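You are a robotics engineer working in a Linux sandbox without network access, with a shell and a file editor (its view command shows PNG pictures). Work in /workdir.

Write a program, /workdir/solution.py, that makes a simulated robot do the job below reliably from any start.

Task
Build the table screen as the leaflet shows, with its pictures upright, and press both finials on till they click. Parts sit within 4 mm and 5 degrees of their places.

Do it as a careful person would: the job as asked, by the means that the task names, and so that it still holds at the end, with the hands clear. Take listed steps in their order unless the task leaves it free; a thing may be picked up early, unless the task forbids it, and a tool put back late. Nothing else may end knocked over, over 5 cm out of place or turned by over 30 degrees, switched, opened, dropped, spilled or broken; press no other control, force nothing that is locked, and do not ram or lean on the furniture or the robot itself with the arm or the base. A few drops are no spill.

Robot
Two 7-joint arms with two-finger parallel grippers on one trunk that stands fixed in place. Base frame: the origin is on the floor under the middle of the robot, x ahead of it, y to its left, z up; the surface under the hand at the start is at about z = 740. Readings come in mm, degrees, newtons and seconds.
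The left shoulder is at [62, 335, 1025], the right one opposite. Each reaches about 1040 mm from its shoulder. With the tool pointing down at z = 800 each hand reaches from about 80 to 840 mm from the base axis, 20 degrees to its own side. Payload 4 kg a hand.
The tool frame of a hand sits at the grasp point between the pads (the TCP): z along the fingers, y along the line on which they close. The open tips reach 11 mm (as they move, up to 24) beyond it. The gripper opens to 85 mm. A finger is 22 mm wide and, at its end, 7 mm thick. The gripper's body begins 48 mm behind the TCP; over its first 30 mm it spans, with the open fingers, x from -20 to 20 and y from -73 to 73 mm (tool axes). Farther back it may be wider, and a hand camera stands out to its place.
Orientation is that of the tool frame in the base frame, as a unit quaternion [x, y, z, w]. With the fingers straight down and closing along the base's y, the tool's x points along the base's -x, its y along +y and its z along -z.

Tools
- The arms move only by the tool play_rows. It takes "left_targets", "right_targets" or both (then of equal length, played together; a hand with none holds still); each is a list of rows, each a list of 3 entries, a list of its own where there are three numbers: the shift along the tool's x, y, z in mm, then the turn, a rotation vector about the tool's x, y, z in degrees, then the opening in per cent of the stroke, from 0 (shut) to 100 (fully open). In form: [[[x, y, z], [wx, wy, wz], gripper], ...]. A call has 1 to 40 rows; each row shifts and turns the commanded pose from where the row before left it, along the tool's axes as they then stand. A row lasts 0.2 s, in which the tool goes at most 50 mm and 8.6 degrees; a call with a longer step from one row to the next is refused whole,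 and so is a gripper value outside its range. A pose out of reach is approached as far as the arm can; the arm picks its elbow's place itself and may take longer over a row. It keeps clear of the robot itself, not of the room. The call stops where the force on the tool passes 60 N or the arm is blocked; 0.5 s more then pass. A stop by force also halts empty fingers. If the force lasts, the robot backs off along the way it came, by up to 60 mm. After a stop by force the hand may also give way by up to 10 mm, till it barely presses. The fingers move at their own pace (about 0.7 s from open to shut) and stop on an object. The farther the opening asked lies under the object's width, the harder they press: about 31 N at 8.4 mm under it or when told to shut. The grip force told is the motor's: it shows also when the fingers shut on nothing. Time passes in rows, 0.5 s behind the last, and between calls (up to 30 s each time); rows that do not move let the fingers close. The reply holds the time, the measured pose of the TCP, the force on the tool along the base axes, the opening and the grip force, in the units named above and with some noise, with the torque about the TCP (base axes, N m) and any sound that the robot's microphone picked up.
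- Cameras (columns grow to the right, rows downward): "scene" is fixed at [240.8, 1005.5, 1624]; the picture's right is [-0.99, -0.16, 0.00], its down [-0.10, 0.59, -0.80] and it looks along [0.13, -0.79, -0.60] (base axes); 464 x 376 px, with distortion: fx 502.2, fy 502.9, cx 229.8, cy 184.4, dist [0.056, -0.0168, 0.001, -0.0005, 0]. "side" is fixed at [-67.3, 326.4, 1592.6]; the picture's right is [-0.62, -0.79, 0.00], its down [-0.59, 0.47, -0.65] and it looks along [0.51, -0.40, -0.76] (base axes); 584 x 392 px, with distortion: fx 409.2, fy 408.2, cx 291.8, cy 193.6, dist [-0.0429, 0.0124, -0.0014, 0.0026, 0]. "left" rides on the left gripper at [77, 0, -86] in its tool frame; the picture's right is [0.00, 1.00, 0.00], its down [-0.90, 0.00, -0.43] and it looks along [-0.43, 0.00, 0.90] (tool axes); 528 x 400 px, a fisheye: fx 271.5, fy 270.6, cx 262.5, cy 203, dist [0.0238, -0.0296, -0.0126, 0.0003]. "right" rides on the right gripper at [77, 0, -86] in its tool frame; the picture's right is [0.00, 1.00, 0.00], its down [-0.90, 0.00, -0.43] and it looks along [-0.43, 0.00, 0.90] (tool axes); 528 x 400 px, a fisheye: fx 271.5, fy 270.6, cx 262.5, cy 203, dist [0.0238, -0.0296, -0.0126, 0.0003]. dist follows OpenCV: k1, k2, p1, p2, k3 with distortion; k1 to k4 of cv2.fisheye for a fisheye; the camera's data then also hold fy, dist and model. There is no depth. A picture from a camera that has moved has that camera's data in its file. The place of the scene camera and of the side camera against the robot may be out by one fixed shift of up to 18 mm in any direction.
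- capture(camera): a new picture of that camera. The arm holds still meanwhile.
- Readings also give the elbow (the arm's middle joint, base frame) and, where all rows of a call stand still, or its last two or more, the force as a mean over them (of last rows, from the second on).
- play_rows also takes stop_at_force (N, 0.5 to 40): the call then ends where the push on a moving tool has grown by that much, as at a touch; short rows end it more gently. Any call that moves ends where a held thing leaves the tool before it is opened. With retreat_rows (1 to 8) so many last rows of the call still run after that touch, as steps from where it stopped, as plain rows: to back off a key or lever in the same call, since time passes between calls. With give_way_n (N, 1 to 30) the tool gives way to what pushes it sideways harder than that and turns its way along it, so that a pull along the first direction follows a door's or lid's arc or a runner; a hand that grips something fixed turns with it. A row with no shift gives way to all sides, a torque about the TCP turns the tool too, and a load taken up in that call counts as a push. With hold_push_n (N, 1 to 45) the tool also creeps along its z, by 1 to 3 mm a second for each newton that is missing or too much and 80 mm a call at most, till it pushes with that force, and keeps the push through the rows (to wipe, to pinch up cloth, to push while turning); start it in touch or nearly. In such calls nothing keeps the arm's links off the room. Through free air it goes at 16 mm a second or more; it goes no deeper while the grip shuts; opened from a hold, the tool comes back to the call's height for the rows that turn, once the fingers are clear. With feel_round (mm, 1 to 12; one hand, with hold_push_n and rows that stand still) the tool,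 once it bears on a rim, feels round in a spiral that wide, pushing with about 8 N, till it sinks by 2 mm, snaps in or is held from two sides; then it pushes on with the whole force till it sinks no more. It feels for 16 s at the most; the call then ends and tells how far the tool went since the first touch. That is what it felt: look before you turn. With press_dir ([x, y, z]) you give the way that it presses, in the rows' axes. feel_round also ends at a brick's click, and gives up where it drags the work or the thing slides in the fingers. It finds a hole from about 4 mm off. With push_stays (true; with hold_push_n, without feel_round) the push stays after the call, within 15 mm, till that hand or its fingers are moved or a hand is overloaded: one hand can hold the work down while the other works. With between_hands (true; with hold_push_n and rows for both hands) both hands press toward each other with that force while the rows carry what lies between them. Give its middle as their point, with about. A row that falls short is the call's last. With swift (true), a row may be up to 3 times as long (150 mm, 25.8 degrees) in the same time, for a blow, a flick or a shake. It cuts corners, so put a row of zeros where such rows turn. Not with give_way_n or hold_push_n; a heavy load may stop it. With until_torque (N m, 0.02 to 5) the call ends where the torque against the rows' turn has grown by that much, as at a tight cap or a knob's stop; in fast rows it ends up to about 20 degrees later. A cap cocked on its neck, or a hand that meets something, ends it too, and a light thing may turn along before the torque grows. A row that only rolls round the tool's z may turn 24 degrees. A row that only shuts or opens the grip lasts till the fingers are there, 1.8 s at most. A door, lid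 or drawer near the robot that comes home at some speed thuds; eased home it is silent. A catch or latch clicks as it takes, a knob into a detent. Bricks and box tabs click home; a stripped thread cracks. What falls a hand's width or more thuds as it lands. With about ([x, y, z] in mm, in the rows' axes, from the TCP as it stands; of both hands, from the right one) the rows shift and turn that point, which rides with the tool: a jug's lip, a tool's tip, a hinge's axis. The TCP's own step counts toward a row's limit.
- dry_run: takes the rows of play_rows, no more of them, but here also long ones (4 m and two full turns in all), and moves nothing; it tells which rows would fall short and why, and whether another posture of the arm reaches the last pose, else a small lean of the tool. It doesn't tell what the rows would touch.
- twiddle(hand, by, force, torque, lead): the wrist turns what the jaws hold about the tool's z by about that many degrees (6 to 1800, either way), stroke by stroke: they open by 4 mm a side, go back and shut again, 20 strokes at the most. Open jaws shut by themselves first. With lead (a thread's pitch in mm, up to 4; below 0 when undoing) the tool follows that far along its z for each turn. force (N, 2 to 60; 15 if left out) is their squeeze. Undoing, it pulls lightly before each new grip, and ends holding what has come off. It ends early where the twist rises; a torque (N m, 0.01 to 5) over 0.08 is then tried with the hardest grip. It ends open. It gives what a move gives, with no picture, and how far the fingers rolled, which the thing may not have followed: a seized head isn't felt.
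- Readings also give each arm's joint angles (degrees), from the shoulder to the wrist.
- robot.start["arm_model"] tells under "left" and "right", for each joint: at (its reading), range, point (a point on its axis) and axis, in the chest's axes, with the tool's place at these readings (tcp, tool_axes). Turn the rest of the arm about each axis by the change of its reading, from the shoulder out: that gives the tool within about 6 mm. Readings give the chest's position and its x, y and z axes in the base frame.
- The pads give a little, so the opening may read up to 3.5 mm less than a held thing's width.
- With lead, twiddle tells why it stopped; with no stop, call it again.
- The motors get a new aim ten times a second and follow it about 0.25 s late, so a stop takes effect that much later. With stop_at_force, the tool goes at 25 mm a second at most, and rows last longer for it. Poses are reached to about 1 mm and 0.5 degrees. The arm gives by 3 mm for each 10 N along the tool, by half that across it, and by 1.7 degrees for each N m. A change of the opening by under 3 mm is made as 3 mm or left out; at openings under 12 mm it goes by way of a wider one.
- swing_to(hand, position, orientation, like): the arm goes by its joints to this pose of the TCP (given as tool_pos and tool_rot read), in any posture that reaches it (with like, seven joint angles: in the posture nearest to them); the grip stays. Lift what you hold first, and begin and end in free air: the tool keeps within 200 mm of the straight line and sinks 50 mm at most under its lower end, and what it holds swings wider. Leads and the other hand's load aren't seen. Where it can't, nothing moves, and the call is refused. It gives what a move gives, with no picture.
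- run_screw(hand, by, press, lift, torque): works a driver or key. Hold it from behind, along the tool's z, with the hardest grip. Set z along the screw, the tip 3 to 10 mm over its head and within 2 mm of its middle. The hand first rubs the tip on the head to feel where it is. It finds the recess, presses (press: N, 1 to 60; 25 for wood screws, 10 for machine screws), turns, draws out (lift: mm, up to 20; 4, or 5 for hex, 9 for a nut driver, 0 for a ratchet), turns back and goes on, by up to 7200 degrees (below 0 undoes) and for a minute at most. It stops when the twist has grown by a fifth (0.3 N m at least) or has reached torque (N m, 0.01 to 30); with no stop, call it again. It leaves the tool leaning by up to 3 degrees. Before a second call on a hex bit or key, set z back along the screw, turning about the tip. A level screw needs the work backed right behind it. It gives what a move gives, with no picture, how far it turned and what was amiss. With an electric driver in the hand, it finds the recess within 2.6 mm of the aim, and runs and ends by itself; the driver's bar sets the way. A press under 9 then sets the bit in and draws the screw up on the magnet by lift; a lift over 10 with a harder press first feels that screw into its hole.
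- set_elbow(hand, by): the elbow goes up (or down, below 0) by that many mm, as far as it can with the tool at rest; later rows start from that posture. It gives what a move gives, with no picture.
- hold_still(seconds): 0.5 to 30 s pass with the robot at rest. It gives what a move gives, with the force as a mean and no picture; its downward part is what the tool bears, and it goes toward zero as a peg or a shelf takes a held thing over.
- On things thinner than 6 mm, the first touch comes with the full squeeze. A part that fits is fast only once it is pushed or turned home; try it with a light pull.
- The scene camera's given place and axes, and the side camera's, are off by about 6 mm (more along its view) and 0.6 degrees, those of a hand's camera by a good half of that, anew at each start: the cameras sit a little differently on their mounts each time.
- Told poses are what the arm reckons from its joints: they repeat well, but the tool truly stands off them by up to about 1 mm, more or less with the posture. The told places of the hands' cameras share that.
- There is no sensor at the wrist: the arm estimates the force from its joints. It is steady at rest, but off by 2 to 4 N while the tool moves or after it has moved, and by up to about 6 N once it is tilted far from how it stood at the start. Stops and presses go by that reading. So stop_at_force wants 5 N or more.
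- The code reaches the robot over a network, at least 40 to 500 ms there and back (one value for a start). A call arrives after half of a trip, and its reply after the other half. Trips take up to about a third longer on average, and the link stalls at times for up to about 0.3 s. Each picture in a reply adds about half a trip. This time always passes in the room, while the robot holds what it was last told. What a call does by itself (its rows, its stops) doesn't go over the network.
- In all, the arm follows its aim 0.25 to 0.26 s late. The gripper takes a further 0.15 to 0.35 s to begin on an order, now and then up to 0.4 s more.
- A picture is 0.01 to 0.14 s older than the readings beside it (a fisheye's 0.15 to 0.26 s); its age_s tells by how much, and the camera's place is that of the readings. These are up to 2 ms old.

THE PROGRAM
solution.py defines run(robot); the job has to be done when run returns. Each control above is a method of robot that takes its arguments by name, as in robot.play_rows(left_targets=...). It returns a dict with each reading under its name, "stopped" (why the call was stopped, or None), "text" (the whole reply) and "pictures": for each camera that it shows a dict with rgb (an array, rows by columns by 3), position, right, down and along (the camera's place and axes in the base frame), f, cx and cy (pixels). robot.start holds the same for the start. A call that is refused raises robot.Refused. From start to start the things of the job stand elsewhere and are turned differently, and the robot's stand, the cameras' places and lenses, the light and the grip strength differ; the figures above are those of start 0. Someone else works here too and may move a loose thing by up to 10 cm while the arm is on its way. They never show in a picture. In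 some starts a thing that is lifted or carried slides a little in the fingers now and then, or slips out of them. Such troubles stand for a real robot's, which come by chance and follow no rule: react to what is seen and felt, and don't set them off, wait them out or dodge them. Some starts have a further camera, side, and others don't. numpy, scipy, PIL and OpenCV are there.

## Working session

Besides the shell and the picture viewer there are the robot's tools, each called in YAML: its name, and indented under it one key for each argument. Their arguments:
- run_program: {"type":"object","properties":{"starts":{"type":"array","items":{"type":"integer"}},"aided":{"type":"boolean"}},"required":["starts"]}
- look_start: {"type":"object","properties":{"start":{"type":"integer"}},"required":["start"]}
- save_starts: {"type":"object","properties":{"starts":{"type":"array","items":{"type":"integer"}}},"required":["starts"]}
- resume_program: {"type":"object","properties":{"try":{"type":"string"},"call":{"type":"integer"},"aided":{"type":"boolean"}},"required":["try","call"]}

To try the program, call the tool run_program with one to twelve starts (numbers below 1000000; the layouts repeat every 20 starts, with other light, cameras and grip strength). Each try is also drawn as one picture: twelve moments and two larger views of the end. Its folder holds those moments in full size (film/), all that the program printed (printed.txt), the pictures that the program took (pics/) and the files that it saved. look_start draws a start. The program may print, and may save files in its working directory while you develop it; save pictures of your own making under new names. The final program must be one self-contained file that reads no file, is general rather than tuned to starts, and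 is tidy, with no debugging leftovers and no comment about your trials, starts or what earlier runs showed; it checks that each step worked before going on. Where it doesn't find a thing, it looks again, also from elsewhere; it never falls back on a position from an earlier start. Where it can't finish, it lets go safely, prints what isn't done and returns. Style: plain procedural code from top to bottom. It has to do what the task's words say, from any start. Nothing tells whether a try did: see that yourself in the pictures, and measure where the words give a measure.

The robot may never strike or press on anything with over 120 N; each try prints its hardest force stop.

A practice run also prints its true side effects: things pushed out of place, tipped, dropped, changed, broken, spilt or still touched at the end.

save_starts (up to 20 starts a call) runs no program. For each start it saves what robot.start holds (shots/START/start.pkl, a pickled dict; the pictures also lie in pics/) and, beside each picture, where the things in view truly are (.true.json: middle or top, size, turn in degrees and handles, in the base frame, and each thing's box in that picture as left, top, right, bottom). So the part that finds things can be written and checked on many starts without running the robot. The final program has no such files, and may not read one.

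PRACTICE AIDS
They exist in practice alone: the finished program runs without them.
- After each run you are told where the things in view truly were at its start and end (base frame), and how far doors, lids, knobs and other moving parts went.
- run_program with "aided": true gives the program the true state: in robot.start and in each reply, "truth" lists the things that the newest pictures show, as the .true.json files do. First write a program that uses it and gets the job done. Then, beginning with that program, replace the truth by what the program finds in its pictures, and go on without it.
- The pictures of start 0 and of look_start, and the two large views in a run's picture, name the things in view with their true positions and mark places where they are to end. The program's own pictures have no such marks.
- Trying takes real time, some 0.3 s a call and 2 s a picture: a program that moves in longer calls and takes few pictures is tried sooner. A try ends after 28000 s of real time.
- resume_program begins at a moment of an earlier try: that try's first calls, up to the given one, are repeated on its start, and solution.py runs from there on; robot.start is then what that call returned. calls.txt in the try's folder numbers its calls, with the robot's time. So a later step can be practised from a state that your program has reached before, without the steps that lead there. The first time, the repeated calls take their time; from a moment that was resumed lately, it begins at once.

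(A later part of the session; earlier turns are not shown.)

```bash
cd /workdir; cp /tmp/solution_031.py solution.py; diff -rq src /tmp/src_031; wc -l src/*; cat src/c_motion.py
```

```text
   298 src/a_shapes.py
   171 src/b_vision.py
   417 src/c_motion.py
   404 src/d_finding.py
   331 src/e_grasping.py
   439 src/f_building.py
  2060 total

# ---------------------------------------------------------------- the arms

DOWN = turn(y=180)
PARKING = (430, 480, 1100), (400, 350, 1100), (300, 380, 1050), (330, 620, 1100), (520, 330, 1180), (500, 200, 1180)
arms = {}
scene = []
sounds = []


class Trouble(Exception):
    """A step did not work out; it may be tried again."""


def tool_at(x, y, z, yaw=0.0, lean=0.0):
    """A tool that points down, turned by yaw, then leant towards its camera's side."""
    return shift(x, y, z) @ turn(z=yaw) @ turn(y=lean) @ DOWN


def wrist_at(tool):
    return tool[:3, 3] - 310 * tool[:3, 2]


def set_up_arms(start):
    chest = shift(*start["chest position"])
    chest[:3, :3] = np.array(start["chest axes"]).T
    for hand in HANDS:
        model = start["arm_model"][hand]
        tool = shift(*model["tcp"])
        tool[:3, :3] = np.array(model["tool_axes"]).T
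        arms[hand] = {"zero": np.array(model["at"]), "range": np.array(model["range"]), "tool": chest @ tool,
                      "points": carry(chest, np.array(model["point"])),
                      "axes": unit(np.array(model["axis"]) @ chest[:3, :3].T),
                      "opening": 85.0, "lag": 0.0, "held": None, "grip": None,
                      "lens": np.eye(4), "bias": np.zeros(3), "offset": None}
    take_readings(start)
    for hand, arm in arms.items():
        arm["aim"] = arm["pose"]
        view = make_view(start["pictures"][hand], hand, arm["pose"], arm["width"])
        arm["fingers"] = inverse(view["told"]) @ arm["pose"]


def take_readings(reply):
    for hand, arm in arms.items():
        arm["pose"] = shift(*reply[hand + "_tool_pos"])
        arm["pose"][:3, :3] = Rotation.from_quat(reply[hand + "_tool_rot"]).as_matrix()
        arm["joints"] = np.array(reply[hand + "_joint angles"])
        arm["width"] = float(np.clip(reply[hand + "_gripper_width"], 0, 86))
        arm["force"] = np.array(reply[hand + "_ft_force"])


def where(hand):
    """The pose of the hand as its camera sees the world."""
    return shift(*-arms[hand]["bias"]) @ arms[hand]["pose"]


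def aimed(hand):
    return shift(*-arms[hand]["bias"]) @ arms[hand]["aim"]


def forward(hand, joints):
    """The tool's pose at these joint angles, and a point on and the direction of each joint's axis."""
    arm = arms[hand]
    rotation, offset, points, axes = np.eye(3), np.zeros(3), [], []
    for point, axis, angle in zip(arm["points"], arm["axes"], np.radians(joints - arm["zero"])):
        points.append(rotation @ point + offset)
        axes.append(rotation @ axis)
        rotation = rotation @ cv2.Rodrigues(axis * angle)[0]
        offset = points[-1] - rotation @ point
    tool = shift(*offset)
    tool[:3, :3] = rotation
    return tool @ arm["tool"], np.array(points), np.array(axes)


def solve(hand, pose, joints):
    """Joint angles for a pose near the given ones, with the third joint as it is; None if there are none."""
    joints, free = np.array(joints, float), [0, 1, 3, 4, 5, 6]
    for _ in range(25):
        tool, points, axes = forward(hand, joints)
        spin = Rotation.from_matrix(pose[:3, :3] @ tool[:3, :3].T).as_rotvec()
        error = np.r_[wrist_at(pose) - wrist_at(tool), 100 * spin]
        if np.linalg.norm(error) < 0.5:
            return (joints + 180) % 360 - 180
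        slopes = np.c_[np.cross(axes, wrist_at(tool) - points), 100 * axes][free].T
        change = np.degrees(np.linalg.solve(slopes.T @ slopes + 20 * np.eye(6), slopes.T @ error))
        joints[free] += change * min(1.0, 40 / abs(change).max())
    return None


def limbs(hand, joints):
    _, points, axes = forward(hand, joints)
    return [thing("upper arm", frame(points[1], points[3] - points[1], axes[3])),
            thing("forearm", frame(points[3], points[5] - points[3], axes[3]))]


def slack(hand, joints):
    """The least angle between a joint and one of its stops."""
    low, high = arms[hand]["range"].T
    return min(*(joints - low), *(high - joints))


def comfortable(hand, joints, others, margin=7.0):
    """Clear of the joints' stops, of singular postures and of others, with the elbow high."""
    if joints is None or min(slack(hand, joints), joints[3] - 10, abs(joints[5])) < margin:
        return False
    upper, fore = limbs(hand, joints)
    rise = upper["pose"][:3, 2]
    return rise[2] > 0.15 and rise[0] > -0.15 and min(clearance(upper, others), clearance(fore, others)) > 8 + margin


def postures(hand, poses, others):
    """Comfortable joint angles for the first of some poses from which the rest can be reached as well."""
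    arm = arms[hand]
    wrist = wrist_at(poses[0]) - arm["points"][1]
    if not 245 < np.linalg.norm(wrist) < 725 or any(
            np.linalg.norm((wrist_at(pose) - arms[OTHER[hand]]["points"][1])[:2]) < 270 for pose in poses):
        return
    for swivel in (0, -25, 25, -50, 50, -75, 75):
        seed = np.array([heading(wrist) * arm["axes"][0, 2], 30, swivel, 90, 0, 60, 0])
        joints = solve(hand, poses[0], seed)
        if joints is None:
            continue
        flipped = (joints + [0, 0, 0, 0, 180, -2 * joints[5], 180] + 180) % 360 - 180
        for choice in sorted((joints, flipped), key=lambda angles: abs(angles[4])):
            if abs(choice[4]) < 135 and comfortable(hand, choice, others) and all(
                    comfortable(hand, later, others) and abs(later - choice).max() < 70
                    for later in (solve(hand, pose, choice) for pose in poses[1:])):
                yield choice


def strain(hand, poses, others):
    """How awkward it is for the arm to go through these poses; infinite if it cannot."""
    joints = next(postures(hand, poses, others), None)
    if joints is None:
        return np.inf
    crossing = max(0, -SIDE[hand] * wrist_at(poses[0])[1] - 100)
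    return abs(joints[2]) / 25 + max(0, abs(joints[4]) - 80) / 8 + max(0, 20 - slack(hand, joints)) / 6 + crossing / 60


def reachable(hand, poses, others):
    return strain(hand, poses, others) < np.inf


def of_kind(kind):
    return [item for item in scene if item["kind"] == kind]


def things_about(*without):
    return [item for item in scene if not among(item, without)]


def arm_parts(hand):
    return limbs(hand, arms[hand]["joints"]) + [hand_at(where(hand), arms[hand]["width"])]


def obstacles(hand):
    """What this hand may run into: the things about, and the other arm with its load."""
    return things_about(arms[hand]["held"]) + arm_parts(OTHER[hand])


def clearance(item, others):
    """The least distance between an item and others; the other hand and the leaflet count as nearer."""
    least, middle = 45.0, middle_of(item)
    for other in others:
        if np.linalg.norm(middle_of(other) - middle) < other["shape"]["radius"] + item["shape"]["radius"] + least:
            caution = 10 if other["kind"] in ("hand", "leaflet") else 0
            least = distance_between(other, item, least + caution) - caution
    return least


def clearance_along(hand, poses, others):
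    """The least distance of the hand, with its load, from others at any of these poses."""
    arm, least = arms[hand], 60.0
    for pose in poses:
        least = min(least, clearance(hand_at(pose, arm["width"]), others))
        if arm["held"]:
            least = min(least, clearance(dict(arm["held"], pose=pose @ arm["grip"]), others))
        if least < -5:
            break
    return least


def line(first, second, count):
    """Poses from after the first one up to the second."""
    step = step_between(first, second)
    return [first @ nudge(step * (i + 1) / count) for i in range(count)]


def after_move(hand, reply, give=0.0):
    """Takes in a reply. A hand may lag behind its aim by what it gives under load; beyond that it has fallen short."""
    arm = arms[hand]
    take_readings(reply)
    sounds.extend(line for line in reply["text"].splitlines() if line.startswith("heard"))
    distance, angle = gap(arm["aim"], arm["pose"])
    if reply["stopped"] or distance > arm["lag"] + give + 4 or angle > 3:
        arm["aim"], distance = arm["pose"], 0.0
    arm["lag"] = distance
    item = arm["held"]
    if item:
        item["pose"] = where(hand) @ arm["grip"]
        if arm["width"] < 1.5:
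            arm["held"], scene[:] = None, things_about(item)
            raise Trouble(f"the {item['kind']} slipped out of the {hand} hand")


def clicked():
    return any("snap" in sound or "click" in sound for sound in sounds[-1:])


def move(robot, hand, goal, pace=30.0, **options):
    """Goes straight to a pose, by at most pace mm a row. Gives the last reply.

    The robot keeps one decimal of each row, so every row makes up for what the ones before have lost."""
    arm, start = arms[hand], arms[hand]["aim"]
    goal = shift(*arm["bias"]) @ goal
    distance, angle = gap(start, goal)
    poses = line(start, goal, int(max(distance / pace, angle / 6)) + 1)
    for first in range(0, len(poses), 40):
        rows = []
        for pose in poses[first:first + 40]:
            step = step_between(arm["aim"], pose).round(1)
            arm["aim"] = arm["aim"] @ nudge(step)
            rows.append([step[:3].tolist(), step[3:].tolist(), min(100.0, arm["opening"] / 0.85)])
        reply = robot.play_rows(**{hand + "_targets": rows}, **options)
        after_move(hand, reply, options.get("stop_at_force", 0))
        if reply["stopped"]:
            if "row's line" in reply["stopped"]:
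                arm["aim"] = min(line(start, goal, 200), key=lambda pose: gap(pose, arm["pose"])[0])
            break
    return reply


def go(robot, hand, goal, pace=30.0, **options):
    """A straight move that has to arrive."""
    if max(gap(aimed(hand), goal)) < 0.05:
        return
    reply = move(robot, hand, goal, pace, **options)
    if not reply["stopped"] and 3 < gap(where(hand), goal)[0] < 30:
        arms[hand]["aim"] = arms[hand]["pose"]
        reply = move(robot, hand, goal, 3, **options)
    if gap(where(hand), goal)[0] > 5:
        raise Trouble(f"the {hand} hand did not arrive: {reply['stopped'] or 'out of reach'}")


def set_opening(robot, hand, opening):
    arms[hand]["opening"] = opening
    row = [[0, 0, 0], [0, 0, 0], min(100.0, opening / 0.85)]
    after_move(hand, robot.play_rows(**{hand + "_targets": [row]}))


def joint_path(first, second):
    return np.linspace(first, second, int(abs(second - first).max() / 5) + 3)


def strays(hand, first, second):
    """Whether the tool would leave the straight line too far on a swing between these joint angles."""
    points = np.array([forward(hand, joints)[0][:3, 3] for joints in joint_path(first, second)])
    straight = np.linspace(points[0], points[-1], 20)
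    aside = np.linalg.norm(points[:, None] - straight, axis=2).min(1).max()
    return aside > 150 or points[:, 2].min() < straight[:, 2].min() - 30


def swing(robot, hand, first, second, goal):
    """Goes by the joints; in halves if the tool would stray or the robot refuses so wide a swing."""
    arm, target = arms[hand], shift(*arms[hand]["bias"]) @ goal
    try:
        reply = not strays(hand, first, second) and robot.swing_to(
            hand=hand, position=target[:3, 3].tolist(), like=second.tolist(),
            orientation=Rotation.from_matrix(target[:3, :3]).as_quat().tolist())
    except robot.Refused:
        if abs(second - first).max() < 40:
            raise
        reply = None
    if not reply:
        halfway = (first + second) / 2
        swing(robot, hand, first, halfway, forward(hand, halfway)[0])
        swing(robot, hand, halfway, second, goal)
        return
    arm["aim"] = target
    after_move(hand, reply)
    if gap(arm["pose"], target)[0] > 8:
        raise Trouble(f"the {hand} arm's swing ended early: {reply['stopped']}")


def swing_is_clear(hand, first, second, others):
    steps = joint_path(first, second)[1:-1]
    steps = steps[np.argsort(np.arange(len(steps)) % 5, kind="stable")]
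    sags = (0, -15) if arms[hand]["held"] else (0,)
    return all(clearance_along(hand, [shift(z=sag) @ forward(hand, joints)[0] for sag in sags], others) > 18
               and all(clearance(limb, others) > 8 for limb in limbs(hand, joints)) for joints in steps)


def slide(hand, joints, first, second, others, margin):
    """The joint angles after a straight move between two poses, or None if the way is not free."""
    poses = line(first, second, int(gap(first, second)[0] / 25) + 1)
    for pose in poses:
        before, joints = joints, solve(hand, pose, joints)
        if joints is None or abs(joints - before).max() > 40 or slack(hand, joints) < 2:
            return None
    return joints if clearance_along(hand, poses, others) >= margin else None


def climb(hand, pose, joints, heights, others, margin):
    """The pose and the joint angles at each height; they stay as they are where the way up ends."""
    free = True
    for height in heights:
        higher = shift(z=height - pose[2, 3]) @ pose
        if free and height > pose[2, 3]:
            angles = slide(hand, joints, pose, higher, others, margin)
            free = angles is not None
            pose, joints = (higher, angles) if free else (pose, joints)
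        yield pose, joints


def ways_to(hand, goal, then):
    """Clear ways to a pose, one for each final posture that suits the poses to follow: back along the
    fingers if need be, up no higher than needed, a swing, down."""
    arm, others = arms[hand], obstacles(hand)
    rooms = np.array([clearance_along(hand, [pose], others) - 2 for pose in (aimed(hand), goal)])
    wanted = [goal] if arms[OTHER[hand]]["held"] else [goal, *then]
    if rooms[1] < 0 or clearance_along(hand, wanted, arm_parts(OTHER[hand])) < 15:
        return
    ends = sorted(postures(hand, [goal, *then], others),
                  key=lambda joints: abs(joints - arm["joints"]).sum() + 1.5 * abs(joints[2]) + abs(joints[4]))[:4]
    for margin, back, end in product((15, 4), (0, 60, 120), ends):
        start, margins = aimed(hand) @ shift(z=-back), np.minimum(margin, rooms)
        joints = slide(hand, arm["joints"], aimed(hand), start, others, margins[0]) if back else arm["joints"]
        heights = np.arange(min(start[2, 3], goal[2, 3]), 1250, 35) if joints is not None else []
        for (top, first), (above, second) in zip(climb(hand, start, joints, heights, others, margins[0]),
                                                 climb(hand, goal, end, heights, others, margins[1])):
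            if comfortable(hand, second, others, 3) and swing_is_clear(hand, first, second, others):
                yield start, top, first, second, above
                break


def is_close_by(hand, goal, then):
    """Whether a short straight move leads to a pose, in a posture that suits the poses to follow."""
    distance, angle = gap(aimed(hand), goal)
    others = obstacles(hand)
    joints = slide(hand, arms[hand]["joints"], aimed(hand), goal, others, 12) if distance < 80 and angle < 30 else None
    return joints is not None and all(comfortable(hand, solve(hand, pose, joints), others) for pose in (goal, *then))


def travel(robot, hand, goal, then=()):
    """Goes to a pose if there is a clear way. Tells whether it went."""
    if is_close_by(hand, goal, then):
        go(robot, hand, goal, 15)
        return True
    for refusals in range(3):
        way = next(islice(ways_to(hand, goal, then), refusals, None), None)
        if way is None:
            break
        start, top, first, second, above = way
        go(robot, hand, start)
        go(robot, hand, top)
        try:
            swing(robot, hand, first, second, above)
        except robot.Refused:
            continue
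        go(robot, hand, goal)
        return True
    return False


def off_the_wall(y, room):
    return max(y, of_kind("wall")[0]["pose"][1, 3] + room)


def park(robot, hand, wanted=()):
    """Takes the hand up to its own side, away from the poses that the other one wants.
    Where no whole way can be planned, it first rises a little and leaves the joints to the robot."""
    for _ in range(3):
        for (x, y, z), yaw in product(PARKING, (100, 180, 0)):
            pose = tool_at(x, off_the_wall(SIDE[hand] * y, 200), z, SIDE[hand] * yaw)
            if clearance_along(hand, [pose], [hand_at(one, 85) for one in wanted]) > 40 and (
                    max(gap(aimed(hand), pose)) < 3 or travel(robot, hand, pose)):
                return
        rise, others = line(aimed(hand), shift(z=50) @ aimed(hand), 5), obstacles(hand)
        if clearance_along(hand, rise, others) < min(10, clearance_along(hand, [aimed(hand)], others) - 2):
            break
        move(robot, hand, rise[-1], 8, stop_at_force=10)
    raise Trouble(f"the {hand} hand has no clear way out")


def reach(robot, hand, goal, then=()):
    """Travels to a pose; if need be the other hand makes way, and this one goes by way of its own side."""
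    crowded, alone = (strain(hand, [goal, *then], others)
                      for others in (obstacles(hand), things_about(arms[hand]["held"])))
    if crowded < alone + 2 and travel(robot, hand, goal, then):
        return
    park(robot, OTHER[hand], [goal, *then])
    if travel(robot, hand, goal, then):
        return
    park(robot, hand)
    if not travel(robot, hand, goal, then):
        raise Trouble(f"the {hand} hand has no clear way")


def look(robot, *hands):
    """A view from each of these hands, once the arms are at rest."""
    reply = robot.hold_still(seconds=0.5)
    for hand in HANDS:
        after_move(hand, reply)
    views = []
    for hand in hands:
        arm = arms[hand]
        view = make_view(robot.capture(camera=hand)["pictures"][hand], hand, arm["pose"], arm["width"])
        views.append(corrected(view))
        arm["bias"] = arm["pose"][:3, 3] - view["gripper"]["pose"][:3, 3]
    return views


def corrected(view):
    view["pose"] = view["told"] @ arms[view["hand"]]["lens"]
    view["gripper"]["pose"] = view["pose"] @ arms[view["hand"]]["fingers"]
    return view
```

```bash
cd /workdir; cat /tmp/sw.py | head -60; python3 -c "
import pickle,numpy as np
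S=pickle.load(open('/tmp/swings3.pkl','rb'))
print(len(S)); print(S[0])
"; ls runs | tail -5; cat tools/mockall.sh; cat tools/build.sh
```

```text
import sys; sys.path.insert(0,'tools')
from dbg import *
out=[]
for f in sorted(glob.glob('runs/0[12]*_start*/log.pkl')+glob.glob('runs/033*/log.pkl')):
    if int(f[5:8])<18: continue
    try: L=pickle.load(open(f,'rb'))
    except Exception as e: continue
    if 'arm_model' not in L[0][2]: continue
    prev=L[0][2]; tprev=prev['time_s']
    for i,(n,k,o) in enumerate(L[1:],1):
        if n=='swing_to':
            h=k['hand']; oth='left' if h=='right' else 'right'
            r=dict(run=f[5:-8],i=i,hand=h,a=np.array(prev[h+'_joint angles']),b=np.array(k['like']),other=np.array(prev[oth+'_joint angles']),w=prev[h+'_gripper_width'],wo=prev[oth+'_gripper_width'],pos=k['position'],ori=k['orientation'],prevname=L[i-1][0])
            if isinstance(o,dict): r.update(c=np.array(o[h+'_joint angles']),dt=o['time_s']-tprev,stopped=o['stopped'],text=[l for l in o['text'].split('\n') if not l.startswith(('time_s','left','right','chest','head'))])
            else: r.update(refused=o[1])
            out.append(r)
        if isinstance(o,dict):
            tprev=o.get('time_s',tprev)
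            if 'left_joint angles' in o: prev=o
pickle.dump(out,open('/tmp/swings.pkl','wb'))
print(len(out),sum('refused' in r for r in out))
import collections
print(collections.Counter(r['refused'][:170] for r in out if 'refused' in r).most_common(8))
print(collections.Counter(l[:60] for r in out for l in r.get('text',[])).most_common(12))
for r in out:
    if 'c' in r and 'left the tool' not in (r['stopped'] or '') and abs(r['c']-r['b']).max()>15: print(r['run'],r['i'],r['hand'],np.round(r['a']),np.round(r['b']),np.round(r['c']),round(r['dt'],1),(r['stopped'] or '')[20:70])
6963
{'run': '023_start40', 'i': 5, 'hand': 'left', 'a': array([ 11.2,  21.9, -22.2,  78.3,   8.2,  81.4, 146.9]), 'b': array([-57.78865884,  32.76775159, -75.        ,  83.91317517,
        31.56229568,  87.12525839, 163.6954713 ]), 'other': array([-47.7,  33. , -76.6,  88.1,  32.2,  84.2, 149.9]), 'w': 85.2, 'wo': 85.2, 'pos': [469.78863032503426, 429.89229444399234, 1060.0896639629414], 'ori': [0.0, 1.0, 0.0, 6.123233995736766e-17], 'prevname': 'capture', 'c': array([-57.8,  32.6, -74.5,  83.9,  31.2,  87. , 164.4]), 'dt': 4.0, 'stopped': None, 'text': [], 'extra': np.float64(-0.2865153239410341), 'stray': np.float64(26.319834311870324), 'sink': np.float64(17.04360493778904), 'lag': np.float64(26.251815454751256), 'rise': np.float64(0.0), 'd': array([471.10126927, 489.31569157, 508.46856449, 528.54031399,
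       549.36251157, 570.78219295, 592.6611751 , 614.87461265,
       637.30910286, 659.86056583, 667.8623406 , 667.55981442,
       667.22820232, 666.86991425, 666.48755804]), 'own': np.float64(284.61757685803144), 'base': np.float64(0.8370823816948416), 'f': {'tiltx': np.float64(3.6630545746447813), 'tiltmax': np.float64(3.6630545746447813), 'slerp': np.float64(3.699164938949664), 'zdev': np.float64(3.6530502988212006), 'wstray': np.float64(42.740233091117275), 'wsink': np.float64(17.676991466198842), 'camsink': np.float64(11.714446640556844), 'dist': np.float64(299.87010942728455), 'ang': np.float64(0.08230160215484632), 'z': np.float64(1042.9559050853538), 'xmin': np.float64(469.4107311612889), 'wx': np.float64(469.4981400883872), 'goalerr': np.float64(0.25799822130844)}, 'held': False}
032_start198
032_start199
033_start193
034_start193
035_start181
#!/bin/bash
cd /workdir; export OMP_NUM_THREADS=1 OPENBLAS_NUM_THREADS=1
echo ${@:-$(seq 0 19)} | tr ' ' '\n' | xargs -P 2 -n 1 python3 tools/mock.py 2>&1
#!/bin/bash
# usage: build.sh [extra.py]  -> solution.py with recorder
cd /workdir; cat src/[a-z]_*.py $1 tools/rec.py > solution.py; python3 -m py_compile solution.py && wc -l solution.py
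```

```bash
cd /workdir; python3 -c "
import pickle,numpy as np,collections
S=pickle.load(open('/tmp/swings3.pkl','rb'))
runs=set(s['run'] for s in S)
print(len(runs), len(S)/len(runs))
for held in (False,True):
    T=[s for s in S if s['held']==held and 'c' in s]
    m=np.array([abs(s['b']-s['a']).max() for s in T])
    e=np.array([s['extra'] for s in T])
    print(held,len(T)/len(runs),np.percentile(m,[10,25,50,75,90]), 'steps20',np.ceil(m/20).sum()/len(runs),'steps30',np.ceil(m/30).sum()/len(runs), 'extra>0.4',(e>0.4).mean(), (e>1).mean())
    for s in T:
        if not held and s['extra']>0.6: print(s['run'],s['i'],s['hand'],np.round(s['a']),np.round(s['b']),round(s['extra'],1),round(s['d'].min()),round(s['wo']),round(s['stray']),round(s['sink']),round(s['own']))
" | cut -c1-200 | head -70; cat tools/mock.py | head -80
```

```text
61 114.14754098360656
False 96.14754098360656 [ 36.93067955  48.81386839  81.68903963 151.00824754 209.14577139] steps20 559.1803278688525 steps30 390.26229508196724 extra>0.4 0.16862745098039217 0.08269394714407502
023_start40 375 left [-10.  22.   1.  76.  -0.  82.  11.] [ -3.  28. -25.  93.  13.  62. 154.] 8.3 640 85 16 0 314
023_start40 439 left [ -24.    9.    3.  138.  -63.   76. -133.] [  41.   32.   50.  124.  -38.   41. -145.] 1.8 152 18 47 0 185
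023_start40 563 right [-10.  29.   1. 106. -57.  86.  59.] [-13.  21. -25. 133.  18.  29. 154.] 1.2 134 34 52 0 209
023_start40 613 right [-10.  22.   2.  76.  -0.  82.  12.] [ -8.  41. -25.  95.  21.  49. 154.] 9.4 671 85 27 0 314
023_start40 739 right [-10.  22.   1.  76.  -0.  82.  12.] [ 33.  13.   0. 114.  -0.  54. 102.] 10.5 479 85 45 0 288
023_start40 748 right [ 16.   8.  -0. 119.   0.  52. 118.] [-22.  12.   0.  83.  -0.  85. 102.] 2.4 573 85 35 0 276
023_start40 775 right [-10.  26.   1.  70.  -0.  84. -14.] [ 33.  13.   0. 114.  -0.  54. 102.] 7.2 477 85 50 0 288
023_start40 784 right [ 18.   8.   1. 119.  -0.  52. 118.] [-22.  12.   0.  83.  -0.  85. 102.] 2.4 571 85 36 0 276
023_start40 811 right [-12.  19.   0.  81.   0.  80.  37.] [ 32.  12.   0. 113.  -0.  54. 103.] 11.3 485 85 41 0 289
023_start40 820 right [ 17.   8.   1. 119.   0.  53. 119.] [-22.  12.   0.  83.  -0.  85. 102.] 2.1 578 85 34 0 277
023_start40 847 right [-10.  22.   2.  76.  -1.  82.  12.] [ 33.  13.   0. 114.  -0.  54. 102.] 6.2 479 85 45 0 288
023_start40 856 right [ 17.   9.  -0. 119.   0.  52. 118.] [-22.  12.   0.  83.  -0.  85. 102.] 2.0 572 85 35 0 277
023_start40 883 right [-11.  22.   0.  76.  -0.  82.  11.] [ 33.  13.   0. 114.  -0.  54. 102.] 5.5 479 85 45 0 288
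023_start40 892 right [ 17.   8.   1. 119.  -0.  52. 118.] [-22.  12.   0.  83.  -0.  85. 102.] 2.1 573 85 35 0 276
023_start40 919 right [-10.  26.   0.  70.  -0.  84. -14.] [ 33.  12.   0. 113.  -0.  54. 102.] 10.5 481 85 48 0 289
023_start40 928 right [ 17.   8.   0. 119.   0.  53. 119.] [-22.  12.   0.  83.  -0.  85. 102.] 2.2 575 85 34 0 277
023_start40 955 right [-11.  19.   2.  81.  -0.  80.  37.] [ 32.  12.   0. 114.  -0.  54. 103.] 9.8 484 85 41 0 288
023_start40 964 right [ 16.   8.   0. 119.  -0.  52. 119.] [-22.  12.   0.  83.  -0.  85. 102.] 2.3 578 85 34 0 276
023_start40 991 right [-10.  22.   1.  76.  -0.  82.  12.] [ 33.  13.   0. 114.  -0.  54. 102.] 6.4 479 85 45 0 288
023_start40 1000 right [ 17.   8.   1. 119.  -0.  52. 119.] [-22.  12.   0.  83.  -0.  85. 102.] 2.2 573 85 35 0 276
023_start40 1027 right [-10.  22.   2.  76.  -1.  82.  12.] [ 33.  13.   0. 114.  -0.  54. 102.] 6.7 479 85 45 0 288
023_start40 1036 left [-11.  22.   1.  76.  -0.  82.  12.] [-22.  12.   0.  83.   0.  85. 102.] 2.6 573 85 4 0 314
023_start41 184 left [ 11.  59.   0.  82. -34.  96.  77.] [  -8.   39.    0.  121.  -69.   69. -120.] 1.2 175 20 21 0 269
023_start41 279 left [-11.  25.  -0.  71.   0.  84. -14.] [  36.    7.   50.  107.   -5.   69. -164.] 8.0 668 85 8 0 248
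023_start41 288 left [  37.   18.   47.   94.  -14.   73. -167.] [ -3.  12.  25.  84.  -5.  85. 108.] 1.6 621 85 11 0 294
023_start41 471 left [-10.  22.   2.  76.  -0.  82.  12.] [-22.  12.   0.  83.   0.  85. 102.] 10.0 670 85 4 0 314
023_start42 144 left [-10.  22.   1.  76.  -0.  82.  12.] [ 52.  18.   0. 122.   0.  40. 128.] 14.6 427 85 85 0 266
023_start42 180 right [-10.  26.   1.  71.  -0.  84. -14.] [ 54.  26.   0. 111.   0.  43.  81.] 13.0 350 85 88 0 294
023_start42 216 left [-12.  19.   1.  81.  -0.  80.  37.] [ 53.  18.   0. 125.   0.  38. 127.] 15.0 433 85 84 0 259
023_start42 278 left [-10.  22.   2.  76.  -1.  82.  12.] [ 52.  18.   0. 122.   0.  40. 128.] 14.8 427 85 84 0 267
023_start42 314 left [-11.  26.   0.  71.  -0.  84. -14.] [ 52.  18.   0. 122.   0.  40. 128.] 15.0 424 85 90 0 267
023_start42 350 left [-11.  19.   2.  81.  -1.  80.  38.] [ 53.  18.   0. 125.   0.  38. 127.] 15.4 433 85 84 0 258
023_start42 386 left [-10.  22.   2.  76.  -1.  82.  12.] [ 52.  18.   0. 122.   0.  39. 128.] 14.2 428 85 85 0 265
023_start42 422 left [-10.  22.   2.  76.  -0.  82.  12.] [ 52.  18.   0. 122.   0.  40. 128.] 10.6 428 85 85 0 266
023_start43 456 left [-11.  22.   0.  76.   0.  82.  12.] [-22.  12.   0.  83.  -0.  85. 102.] 10.9 670 85 4 0 314
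023_start44 79 left [-25.  12.  -4.  83.   1.  85. 101.] [ -8.  33.   0. 102. -44.  69. -46.] 1.7 154 10 19 0 307
023_start44 373 left [  29.   25.    1.   83.   -0.   72. -106.] [   8.    7.   25.  112.   -3.   62. -161.] 1.1 141 85 39 0 247
023_start44 425 right [-10.  22.   1.  76.  -0.  82.  12.] [ -4.  26. -25. 124.  19.  34. 145.] 6.8 638 85 37 0 260
023_start44 523 right [-10.  22.   1.  76.  -0.  82.  11.] [ 22.  49.   0.  72.   0.  58. -67.] 11.3 527 85 39 0 314
023_start44 571 left [-32.  53.  -2.  93. -58.  98. 150.] [-22.  12.   0.  83.  -0.  85. 102.] 1.0 147 30 37 0 282
023_start45 507 left [-10.  22.   2.  76.  -1.  82.  12.] [  3.  30. -25. 120.  22.  35. 137.] 14.4 603 85 42 0 273
023_start45 570 right [ 38.  35.   1.  59.  -0.  86. -22.] [  24.   49.   50.   66.  -36.   80. -159.] 1.4 117 85 29 0 314
023_start45 622 right [-10.  22.   2.  76.  -1.  82.  12.] [   9.   36.   25.  102.  -20.   47. -155.] 10.2 666 85 21 0 308
023_start45 735 left [-17.  14. -52. 126. -60. -12. 138.] [-22.  12.   0.  83.   0.  85. 102.] 0.9 162 29 72 0 254
023_start46 369 left [-11.  22.   0.  76.  -0.  82.  11.] [-39.  28. -50. 121.  31.  44. 149.] 10.5 669 85 34 0 259
023_start46 462 left [41. 22. -1. 86.  0. 71. 82.] [   5.   -2.   25.  121.    1.   61. -160.] 1.2 118 85 71 0 196
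023_start46 513 left [-10.  22.   2.  76.  -1.  82.  12.] [  -0.   17.   25.  136.  -15.   29. -143.] 9.2 671 85 34 0 196
023_start46 558 left [ -9.  25.   2.  71.  -1.  84. -14.] [  -0.   17.   25.  136.  -15.   29. -143.] 9.4 671 85 36 0 196
023_start46 599 right [ -7.  32.  -1. 100. -57.  86.  56.] [  37.   29.   50.  127.  -35.   40. -142.] 2.0 145 34 59 1 249
023_start46 623 right [-18.  26.   1. 120.  -0.  34.  15.] [   1.   28.   25.  122.  -21.   34. -141.] 0.8 443 34 4 1 269
023_start46 689 right [-21.  71. -70.  78. -11.  62.  98.] [-39.   5. -50. 127.   5.  50. 165.] 1.1 161 85 15 0 184
023_start46 724 left [-12.  42.   0.  85. -48.  98.  58.] [-22.  12.   0.  83.  -0.  85. 102.] 0.9 633 34 24 0 312
023_start46 725 right [  -6.   37.   25.  103.  -21.   45. -138.] [  -3.   12.   25.   84.   -5.   85. -152.] 2.2 670 85 27 0 290
023_start46 761 left [  0.  20.  -1. 130. -75.  68.  68.] [-22.  12.   0.  83.  -0.  85. 102.] 0.9 177 30 38 0 241
023_start47 345 left [ 15.  32. -13. 109.  11.  40. 156.] [-22.  12.   0.  83.  -0.  85. 102.] 2.7 288 85 58 0 296
023_start47 426 left [  44.   30.    2.   74.   -0.   76. -160.] [  40.   20.   50.  117.  -20.   52. -160.] 0.9 128 85 39 0 267
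023_start47 459 left [-57.  32. -74.  84.  31.  87. 164.] [ 25.  28.   0.  67.  -0.  85. -25.] 1.0 520 85 34 28 285
023_start47 478 left [-10.  22.   1.  76.  -0.  82.  12.] [ 23.  42.   0.  87.  -0.  50. 157.] 11.4 540 85 38 0 314
023_start47 540 right [38. 25. -1. 76.  0. 79. 77.] [-47.  16. -50. 117.  15.  54. 169.] 1.1 122 85 51 0 242
023_start47 590 right [-11.  22.   1.  76.  -0.  82.  12.] [ -2.  43. -25.  90.  21.  52. 149.] 10.5 633 85 30 0 314
023_start47 637 right [-21.  63.  -7.  90. -63. 102. -27.] [   3.   25.   25.  125.  -19.   33. -145.] 3.3 168 85 94 20 257
023_start47 690 right [-11.  22.   0.  76.   0.  82.  11.] [18. 47.  0. 68. -0. 65. 72.] 12.4 509 85 31 0 314
023_start47 739 left [-15.  40.   3. 120. -68.  87. -18.] [-22.  12.   0.  83.  -0.  85. 102.] 0.8 156 85 40 0 271
023_start48 389 left [ 41.  15.   0. 111.  10.  49. -62.] [  0.  19.   0. 105.  -0.  56. -90.] 2.2 147 85 17 0 293
023_start48 439 left [-11.  22.   1.  76.  -0.  82.  12.] [  0.  30.   0. 113.  -0.  38.  45.] 12.8 616 85 25 0 290
023_start48 521 left [ 32.  15.  -2.  98.   0.  68. -49.] [ -28.   30.    0.  110.   -0.   41. -152.] 0.9 114 85 67 0 296
023_start48 562 left [ 33.  13.  -1.  94.   0.  73. -49.] [-22.  12.   0.  83.  -0.  85. 102.] 1.0 118 85 49 0 314
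023_start50 69 right [-10.  22.   2.  76.  -1.  82.  12.] [  24.   19.    0.  117.    0.   45. -114.] 17.5 586 85 38 0 281
"""kinematic mock: no pictures, perception stubbed by the recorded scene"""
import sys; sys.path.insert(0,'/workdir/tools')
from dbg import *
from scipy.spatial.transform import Rotation as Ro
class Mock:
    class Refused(Exception): pass
    def __init__(s,m,st):
        s.m=m; s.start=st; m.set_up_arms(st); s.n=0; s.t=0; s.calls=[]
        s.a={h:dict(pose=a['pose'],q=a['joints'],w=85.) for h,a in m.arms.items()}; s.width=None
    def reply(s):
        r={'stopped':None,'text':'heard: snap'}; s.n+=1
        for h,a in s.a.items(): r.update({h+'_tool_pos':a['pose'][:3,3],h+'_tool_rot':Ro.from_matrix(a['pose'][:3,:3]).as_quat(),h+'_joint angles':a['q'],h+'_gripper_width':a['w'],h+'_ft_force':np.zeros(3)})
        return r
    def play_rows(s,**k):
        for h,a in s.a.items():
            for row in k.get(h+'_targets',[]):
                assert np.linalg.norm(row[0])<=50 and np.linalg.norm(row[1])<=8.6 and 0<=row[2]<=100
                a['pose']=a['pose']@s.m.nudge(row[0]+row[1]); q=s.m.solve(h,a['pose'],a['q']); s.t+=.2
                if q is None or abs(q-a['q']).max()>60 or (abs(q)>s.m.arms[h]['range'][:,1]).any(): print('      !!IK trouble',h,q,a['q'])
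                if q is not None: a['q']=q
                if row[2]>0: a['w']=row[2]*.85
                elif s.width: a['w']=s.width; s.width=None
        s.t+=.8; return s.reply()
    def swing_to(s,hand,position,orientation,like):
        a=s.a[hand]; T=s.m.shift(*position); T[:3,:3]=Ro.from_quat(orientation).as_matrix(); s.t+=1+abs(a['q']-like).max()/22
        a['pose']=T; a['q']=np.array(like); s.calls.append((hand,np.round(position),np.round(like))); return s.reply()
    def hold_still(s,seconds): s.t+=1; return s.reply()
def scene_of(m,s):
    if os.path.exists(f'/workdir/v/scene{s}.pkl') and s not in(8,17): S=pickle.load(open(f'/workdir/v/scene{s}.pkl','rb'))[0]
    else: S=[]
    L=pickle.load(open(rundir(s)+'/log.pkl','rb')); truth={}
    for t in L[0][2]['truth']+[t for e in L[1:] if isinstance(e[2],dict) for t in e[2].get('truth',[])]:
        if all(np.linalg.norm(np.subtract(t['centre'],o['centre']))>15 for o in truth.get(t['name'],[])): truth.setdefault(t['name'],[]).append(t)
    sh,tu=m.shift,m.turn; out=[]
    def flat(t,off): return sh(*t['centre'][:2],740)@tu(z=t['yaw']+off)
    out.append(('base',flat(truth['screen base'][0],0)))
    out+=[x for x in S if x[0]=='leaflet'] or [('leaflet',flat(truth['screen leaflet'][0],90))]
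    for k in m.RACKS:
        P=flat(truth[k][0],90); out.append((k,P)); out+=[(p,P@x) for p,x in m.RACKS[k]]
    t=truth['middle rail'][0]; out.append(('middle rail',sh(*t['centre'])@tu(z=t['yaw'])@tu(x=t['tilt'])@sh(z=-7)))
    t=truth['top rail'][0]; out+=[x for x in S if x[0]=='top rail'] or [('top rail',sh(*t['centre'])@tu(z=t['yaw'])@tu(x=t['tilt'])@sh(z=-18))]
    for t in truth['brass finial']: out.append(('finial',sh(*t['centre'])@tu(z=t['yaw']+(90 if t['tilt']!=90 else 0))@tu(y=90)@sh(z=-14.5)))
    return L[0][2],out
def trial(s,edit=None,verbose=False):
    m=module(); st,S=scene_of(m,s); r=Mock(m,st)
    if edit: S=edit(m,S)
    def rec(views):
        if not m.of_kind('base'): m.scene.extend(m.thing(*x) for x in S)
    m.fit=lambda *a,**k:[1]; m.find_base=lambda *a:True; m.recognise=rec; m.look=lambda robot,*h:[robot.hold_still(.5)][:0]; m.look_closely=lambda *a:(0,0); m.measure_in_hand=lambda *a,**k:1; m.find_again=lambda *a:(0,0)
    def cs(robot,hand,item,seat): item['seat'],item['pose']=seat,m.the_base()['pose']@seat
    m.check_seat=cs
    co=m.close_on
    def close_on(robot,hand,item,grasp,*a): r.width=grasp['width']; return co(robot,hand,item,grasp,*a)
    m.close_on=close_on; sp=m.seat_part; info=[]
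    def seat_part(robot,hand,item,seat,drop):
        t=time.time(); n=len(r.calls); g=m.inverse(m.arms[hand]['grip']); sp(robot,hand,item,seat,drop)
        info.append(f"{item['kind'][:3]}:{hand[0]}{np.degrees(np.arccos(-g[2,2])):.0f}/{len(r.calls)-n}")
    m.seat_part=seat_part
    for nm in('hand_over','lay_down'):
        def w(*a,f=getattr(m,nm),nm=nm): o=f(*a); info.append(nm.upper()+str(o or '')); return o
        setattr(m,nm,w)
    if not verbose: m.print=lambda *a,**k:None if str(a[0]).startswith(('The screen',)) else print('    ',*a)
    if os.environ.get('FIRST'):
        def pr(*a):
            if str(a[0]).startswith('Trying'): raise KeyboardInterrupt(a[0])
        m.print=pr
    t=time.time()
    try: m.run(r); res='ok'
    except (m.Trouble,KeyboardInterrupt) as e: res=str(e)
    print(s,res,'cpu',round(time.time()-t),'sim',round(r.t),'calls',r.n,'swings',len(r.calls),' '.join(info),flush=True); return m,r
if __name__=='__main__':
    for s in map(int,sys.argv[1:]): trial(s)Traceback (most recent call last):
  File "<string>", line 12, in <module>
    if not held and s['extra']>0.6: print(s['run'],s['i'],s['hand'],np.round(s['a']),np.round(s['b']),round(s['extra'],1),round(s['d'].min()),round(s['wo']),round(s['stray']),round(s['sink']),round(s['own']))
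                                    ~~~~~^^^^^^^^^^^^^^^^^^^^^^^^^^^^^^^^^^^^^^^^^^^^^^^^^^^^^^^^^^^^^^^^^^^^^^^^^^^^^^^^^^^^^^^^^^^^^^^^^^^^^^^^^^^^^^^^^^^^^^^^^^^^^^^^^^^^^^^^^^^^^^^^^^^^^^^^^^^^^^^^^^^^^^^
BrokenPipeError: [Errno 32] Broken pipe
```

```bash
cd /workdir; ls -t /tmp/*.py | head -12; grep -l swings3 /tmp/*.py; grep -l swings2 /tmp/*.py; grep -n -A14 '"upper arm"' src/a_shapes.py | head -60; grep -n -A14 'def hand_at' src/a_shapes.py; grep -n 'travel(\|reach(\|swing(' src/*.py
```

```text
/tmp/exp3.py
/tmp/sol_src.py
/tmp/t.py
/tmp/exp2.py
/tmp/sw.py
/tmp/solution_031.py
/tmp/e.py
/tmp/t169.py
/tmp/extra.py
/tmp/exp1.py
/tmp/q5.py
/tmp/q4.py
/tmp/t.py
174:    "upper arm": shape([lathed([(60, 0), (80, 330), (80, 440), (45, 480)], ROBOT, sides=8)], 40.0),
175-    "forearm": shape([lathed([(60, 0), (52, 330)], ROBOT, sides=8)], 25.0),
176-    "mast": shape([box((-70, 0), (-35, 35), (0, 900), ROBOT)], 40.0),
177-    "unseen things": shape([box((250, 900), (-700, 700), (0, 240), NOTHING)], 2000.0),
178-}
179-
180-# Where the parts belong on the base, in the order of the leaflet, and where they wait on the boards.
181-SEATS = ([("brace", shift(80 * s, 28.5 * t, 33) @ turn(z=90 * t)) for s in SIDES for t in SIDES]
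182-         + [("post", shift(80 * s, 0, 33) @ turn(z=90 + 90 * s)) for s in SIDES]
183-         + [("narrow panel", shift(z=33)), ("middle rail", shift(z=73)), ("plum panel", shift(z=87)),
184-            ("top rail", shift(z=193))] + [("finial", shift(83 * s, 0, 205)) for s in SIDES])
185-RACKS = {"post board": [("brace", shift(-23.3, y, 25)) for y in (93, 31, -31, -93)]
186-         + [("post", shift(69.5, y, 30) @ turn(z=180)) for y in (50, -50)],
187-         "panel board": [("narrow panel", shift(25, 0, 9) @ turn(z=90)), ("plum panel", shift(95, 0, 9) @ turn(z=90))]}
188-
243:def hand_at(pose, width):
244-    return {"kind": "hand", "shape": hand_shape(round(width)), "pose": pose}
245-
246-
247-def middle_of(item):
248-    return carry(item["pose"], item["shape"]["middle"])
249-
250-
251-def lowest_point(item):
252-    return carry(item["pose"], item["shape"]["corners"])[:, 2].min()
253-
254-
255-def among(item, items):
256-    return any(item is one for one in items)
257-
src/a_shapes.py:208:def tip_reach(width):
src/a_shapes.py:216:    half, tip = width / 2, tip_reach(width)
src/a_shapes.py:233:    half, tip = width / 2, tip_reach(width)
src/c_motion.py:263:def swing(robot, hand, first, second, goal):
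src/c_motion.py:276:        swing(robot, hand, first, halfway, forward(hand, halfway)[0])
src/c_motion.py:277:        swing(robot, hand, halfway, second, goal)
src/c_motion.py:344:def travel(robot, hand, goal, then=()):
src/c_motion.py:357:            swing(robot, hand, first, second, above)
src/c_motion.py:376:                    max(gap(aimed(hand), pose)) < 3 or travel(robot, hand, pose)):
src/c_motion.py:385:def reach(robot, hand, goal, then=()):
src/c_motion.py:389:    if crowded < alone + 2 and travel(robot, hand, goal, then):
src/c_motion.py:392:    if travel(robot, hand, goal, then):
src/c_motion.py:395:    if not travel(robot, hand, goal, then):
src/d_finding.py:363:                reach(robot, hand, next((pose for pose in poses if reachable(hand, [pose], scene)), poses[0]))
src/e_grasping.py:46:            pose = frame(point + along * (bite - tip_reach(width)), along, side * closing)
src/e_grasping.py:63:        pose = frame(rim + 3 * up + inward * (bite - tip_reach(6)), inward, side * up)
src/e_grasping.py:64:        entry = frame(rim + (opening / 2 - 1.4) * closing + along * (bite - tip_reach(opening)), along, side * closing)
src/e_grasping.py:82:    pose = tips @ shift(0, (low + high) / 2, -tip_reach(width))
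src/e_grasping.py:212:    reach(robot, hand, poses[0], poses[1:])
src/e_grasping.py:271:        reach(robot, hand, way_in(pose)[-1], [pose, shift(z=55) @ pose])
src/e_grasping.py:329:    reach(robot, hand, shift(z=45) @ pose, [pose])
src/f_building.py:139:                if travel(robot, hand, pose):
src/f_building.py:311:    reach(robot, hand, tool_over(hand, seat, ARRIVAL[kind]), coming)
src/f_building.py:359:        reach(robot, giver, giving[0], giving[1:])
src/f_building.py:362:        if not travel(robot, taker, taking @ shift(z=-FAR_OFF), [taking]):
src/f_building.py:364:            if not travel(robot, taker, taking @ shift(z=-FAR_OFF), [taking]):
```

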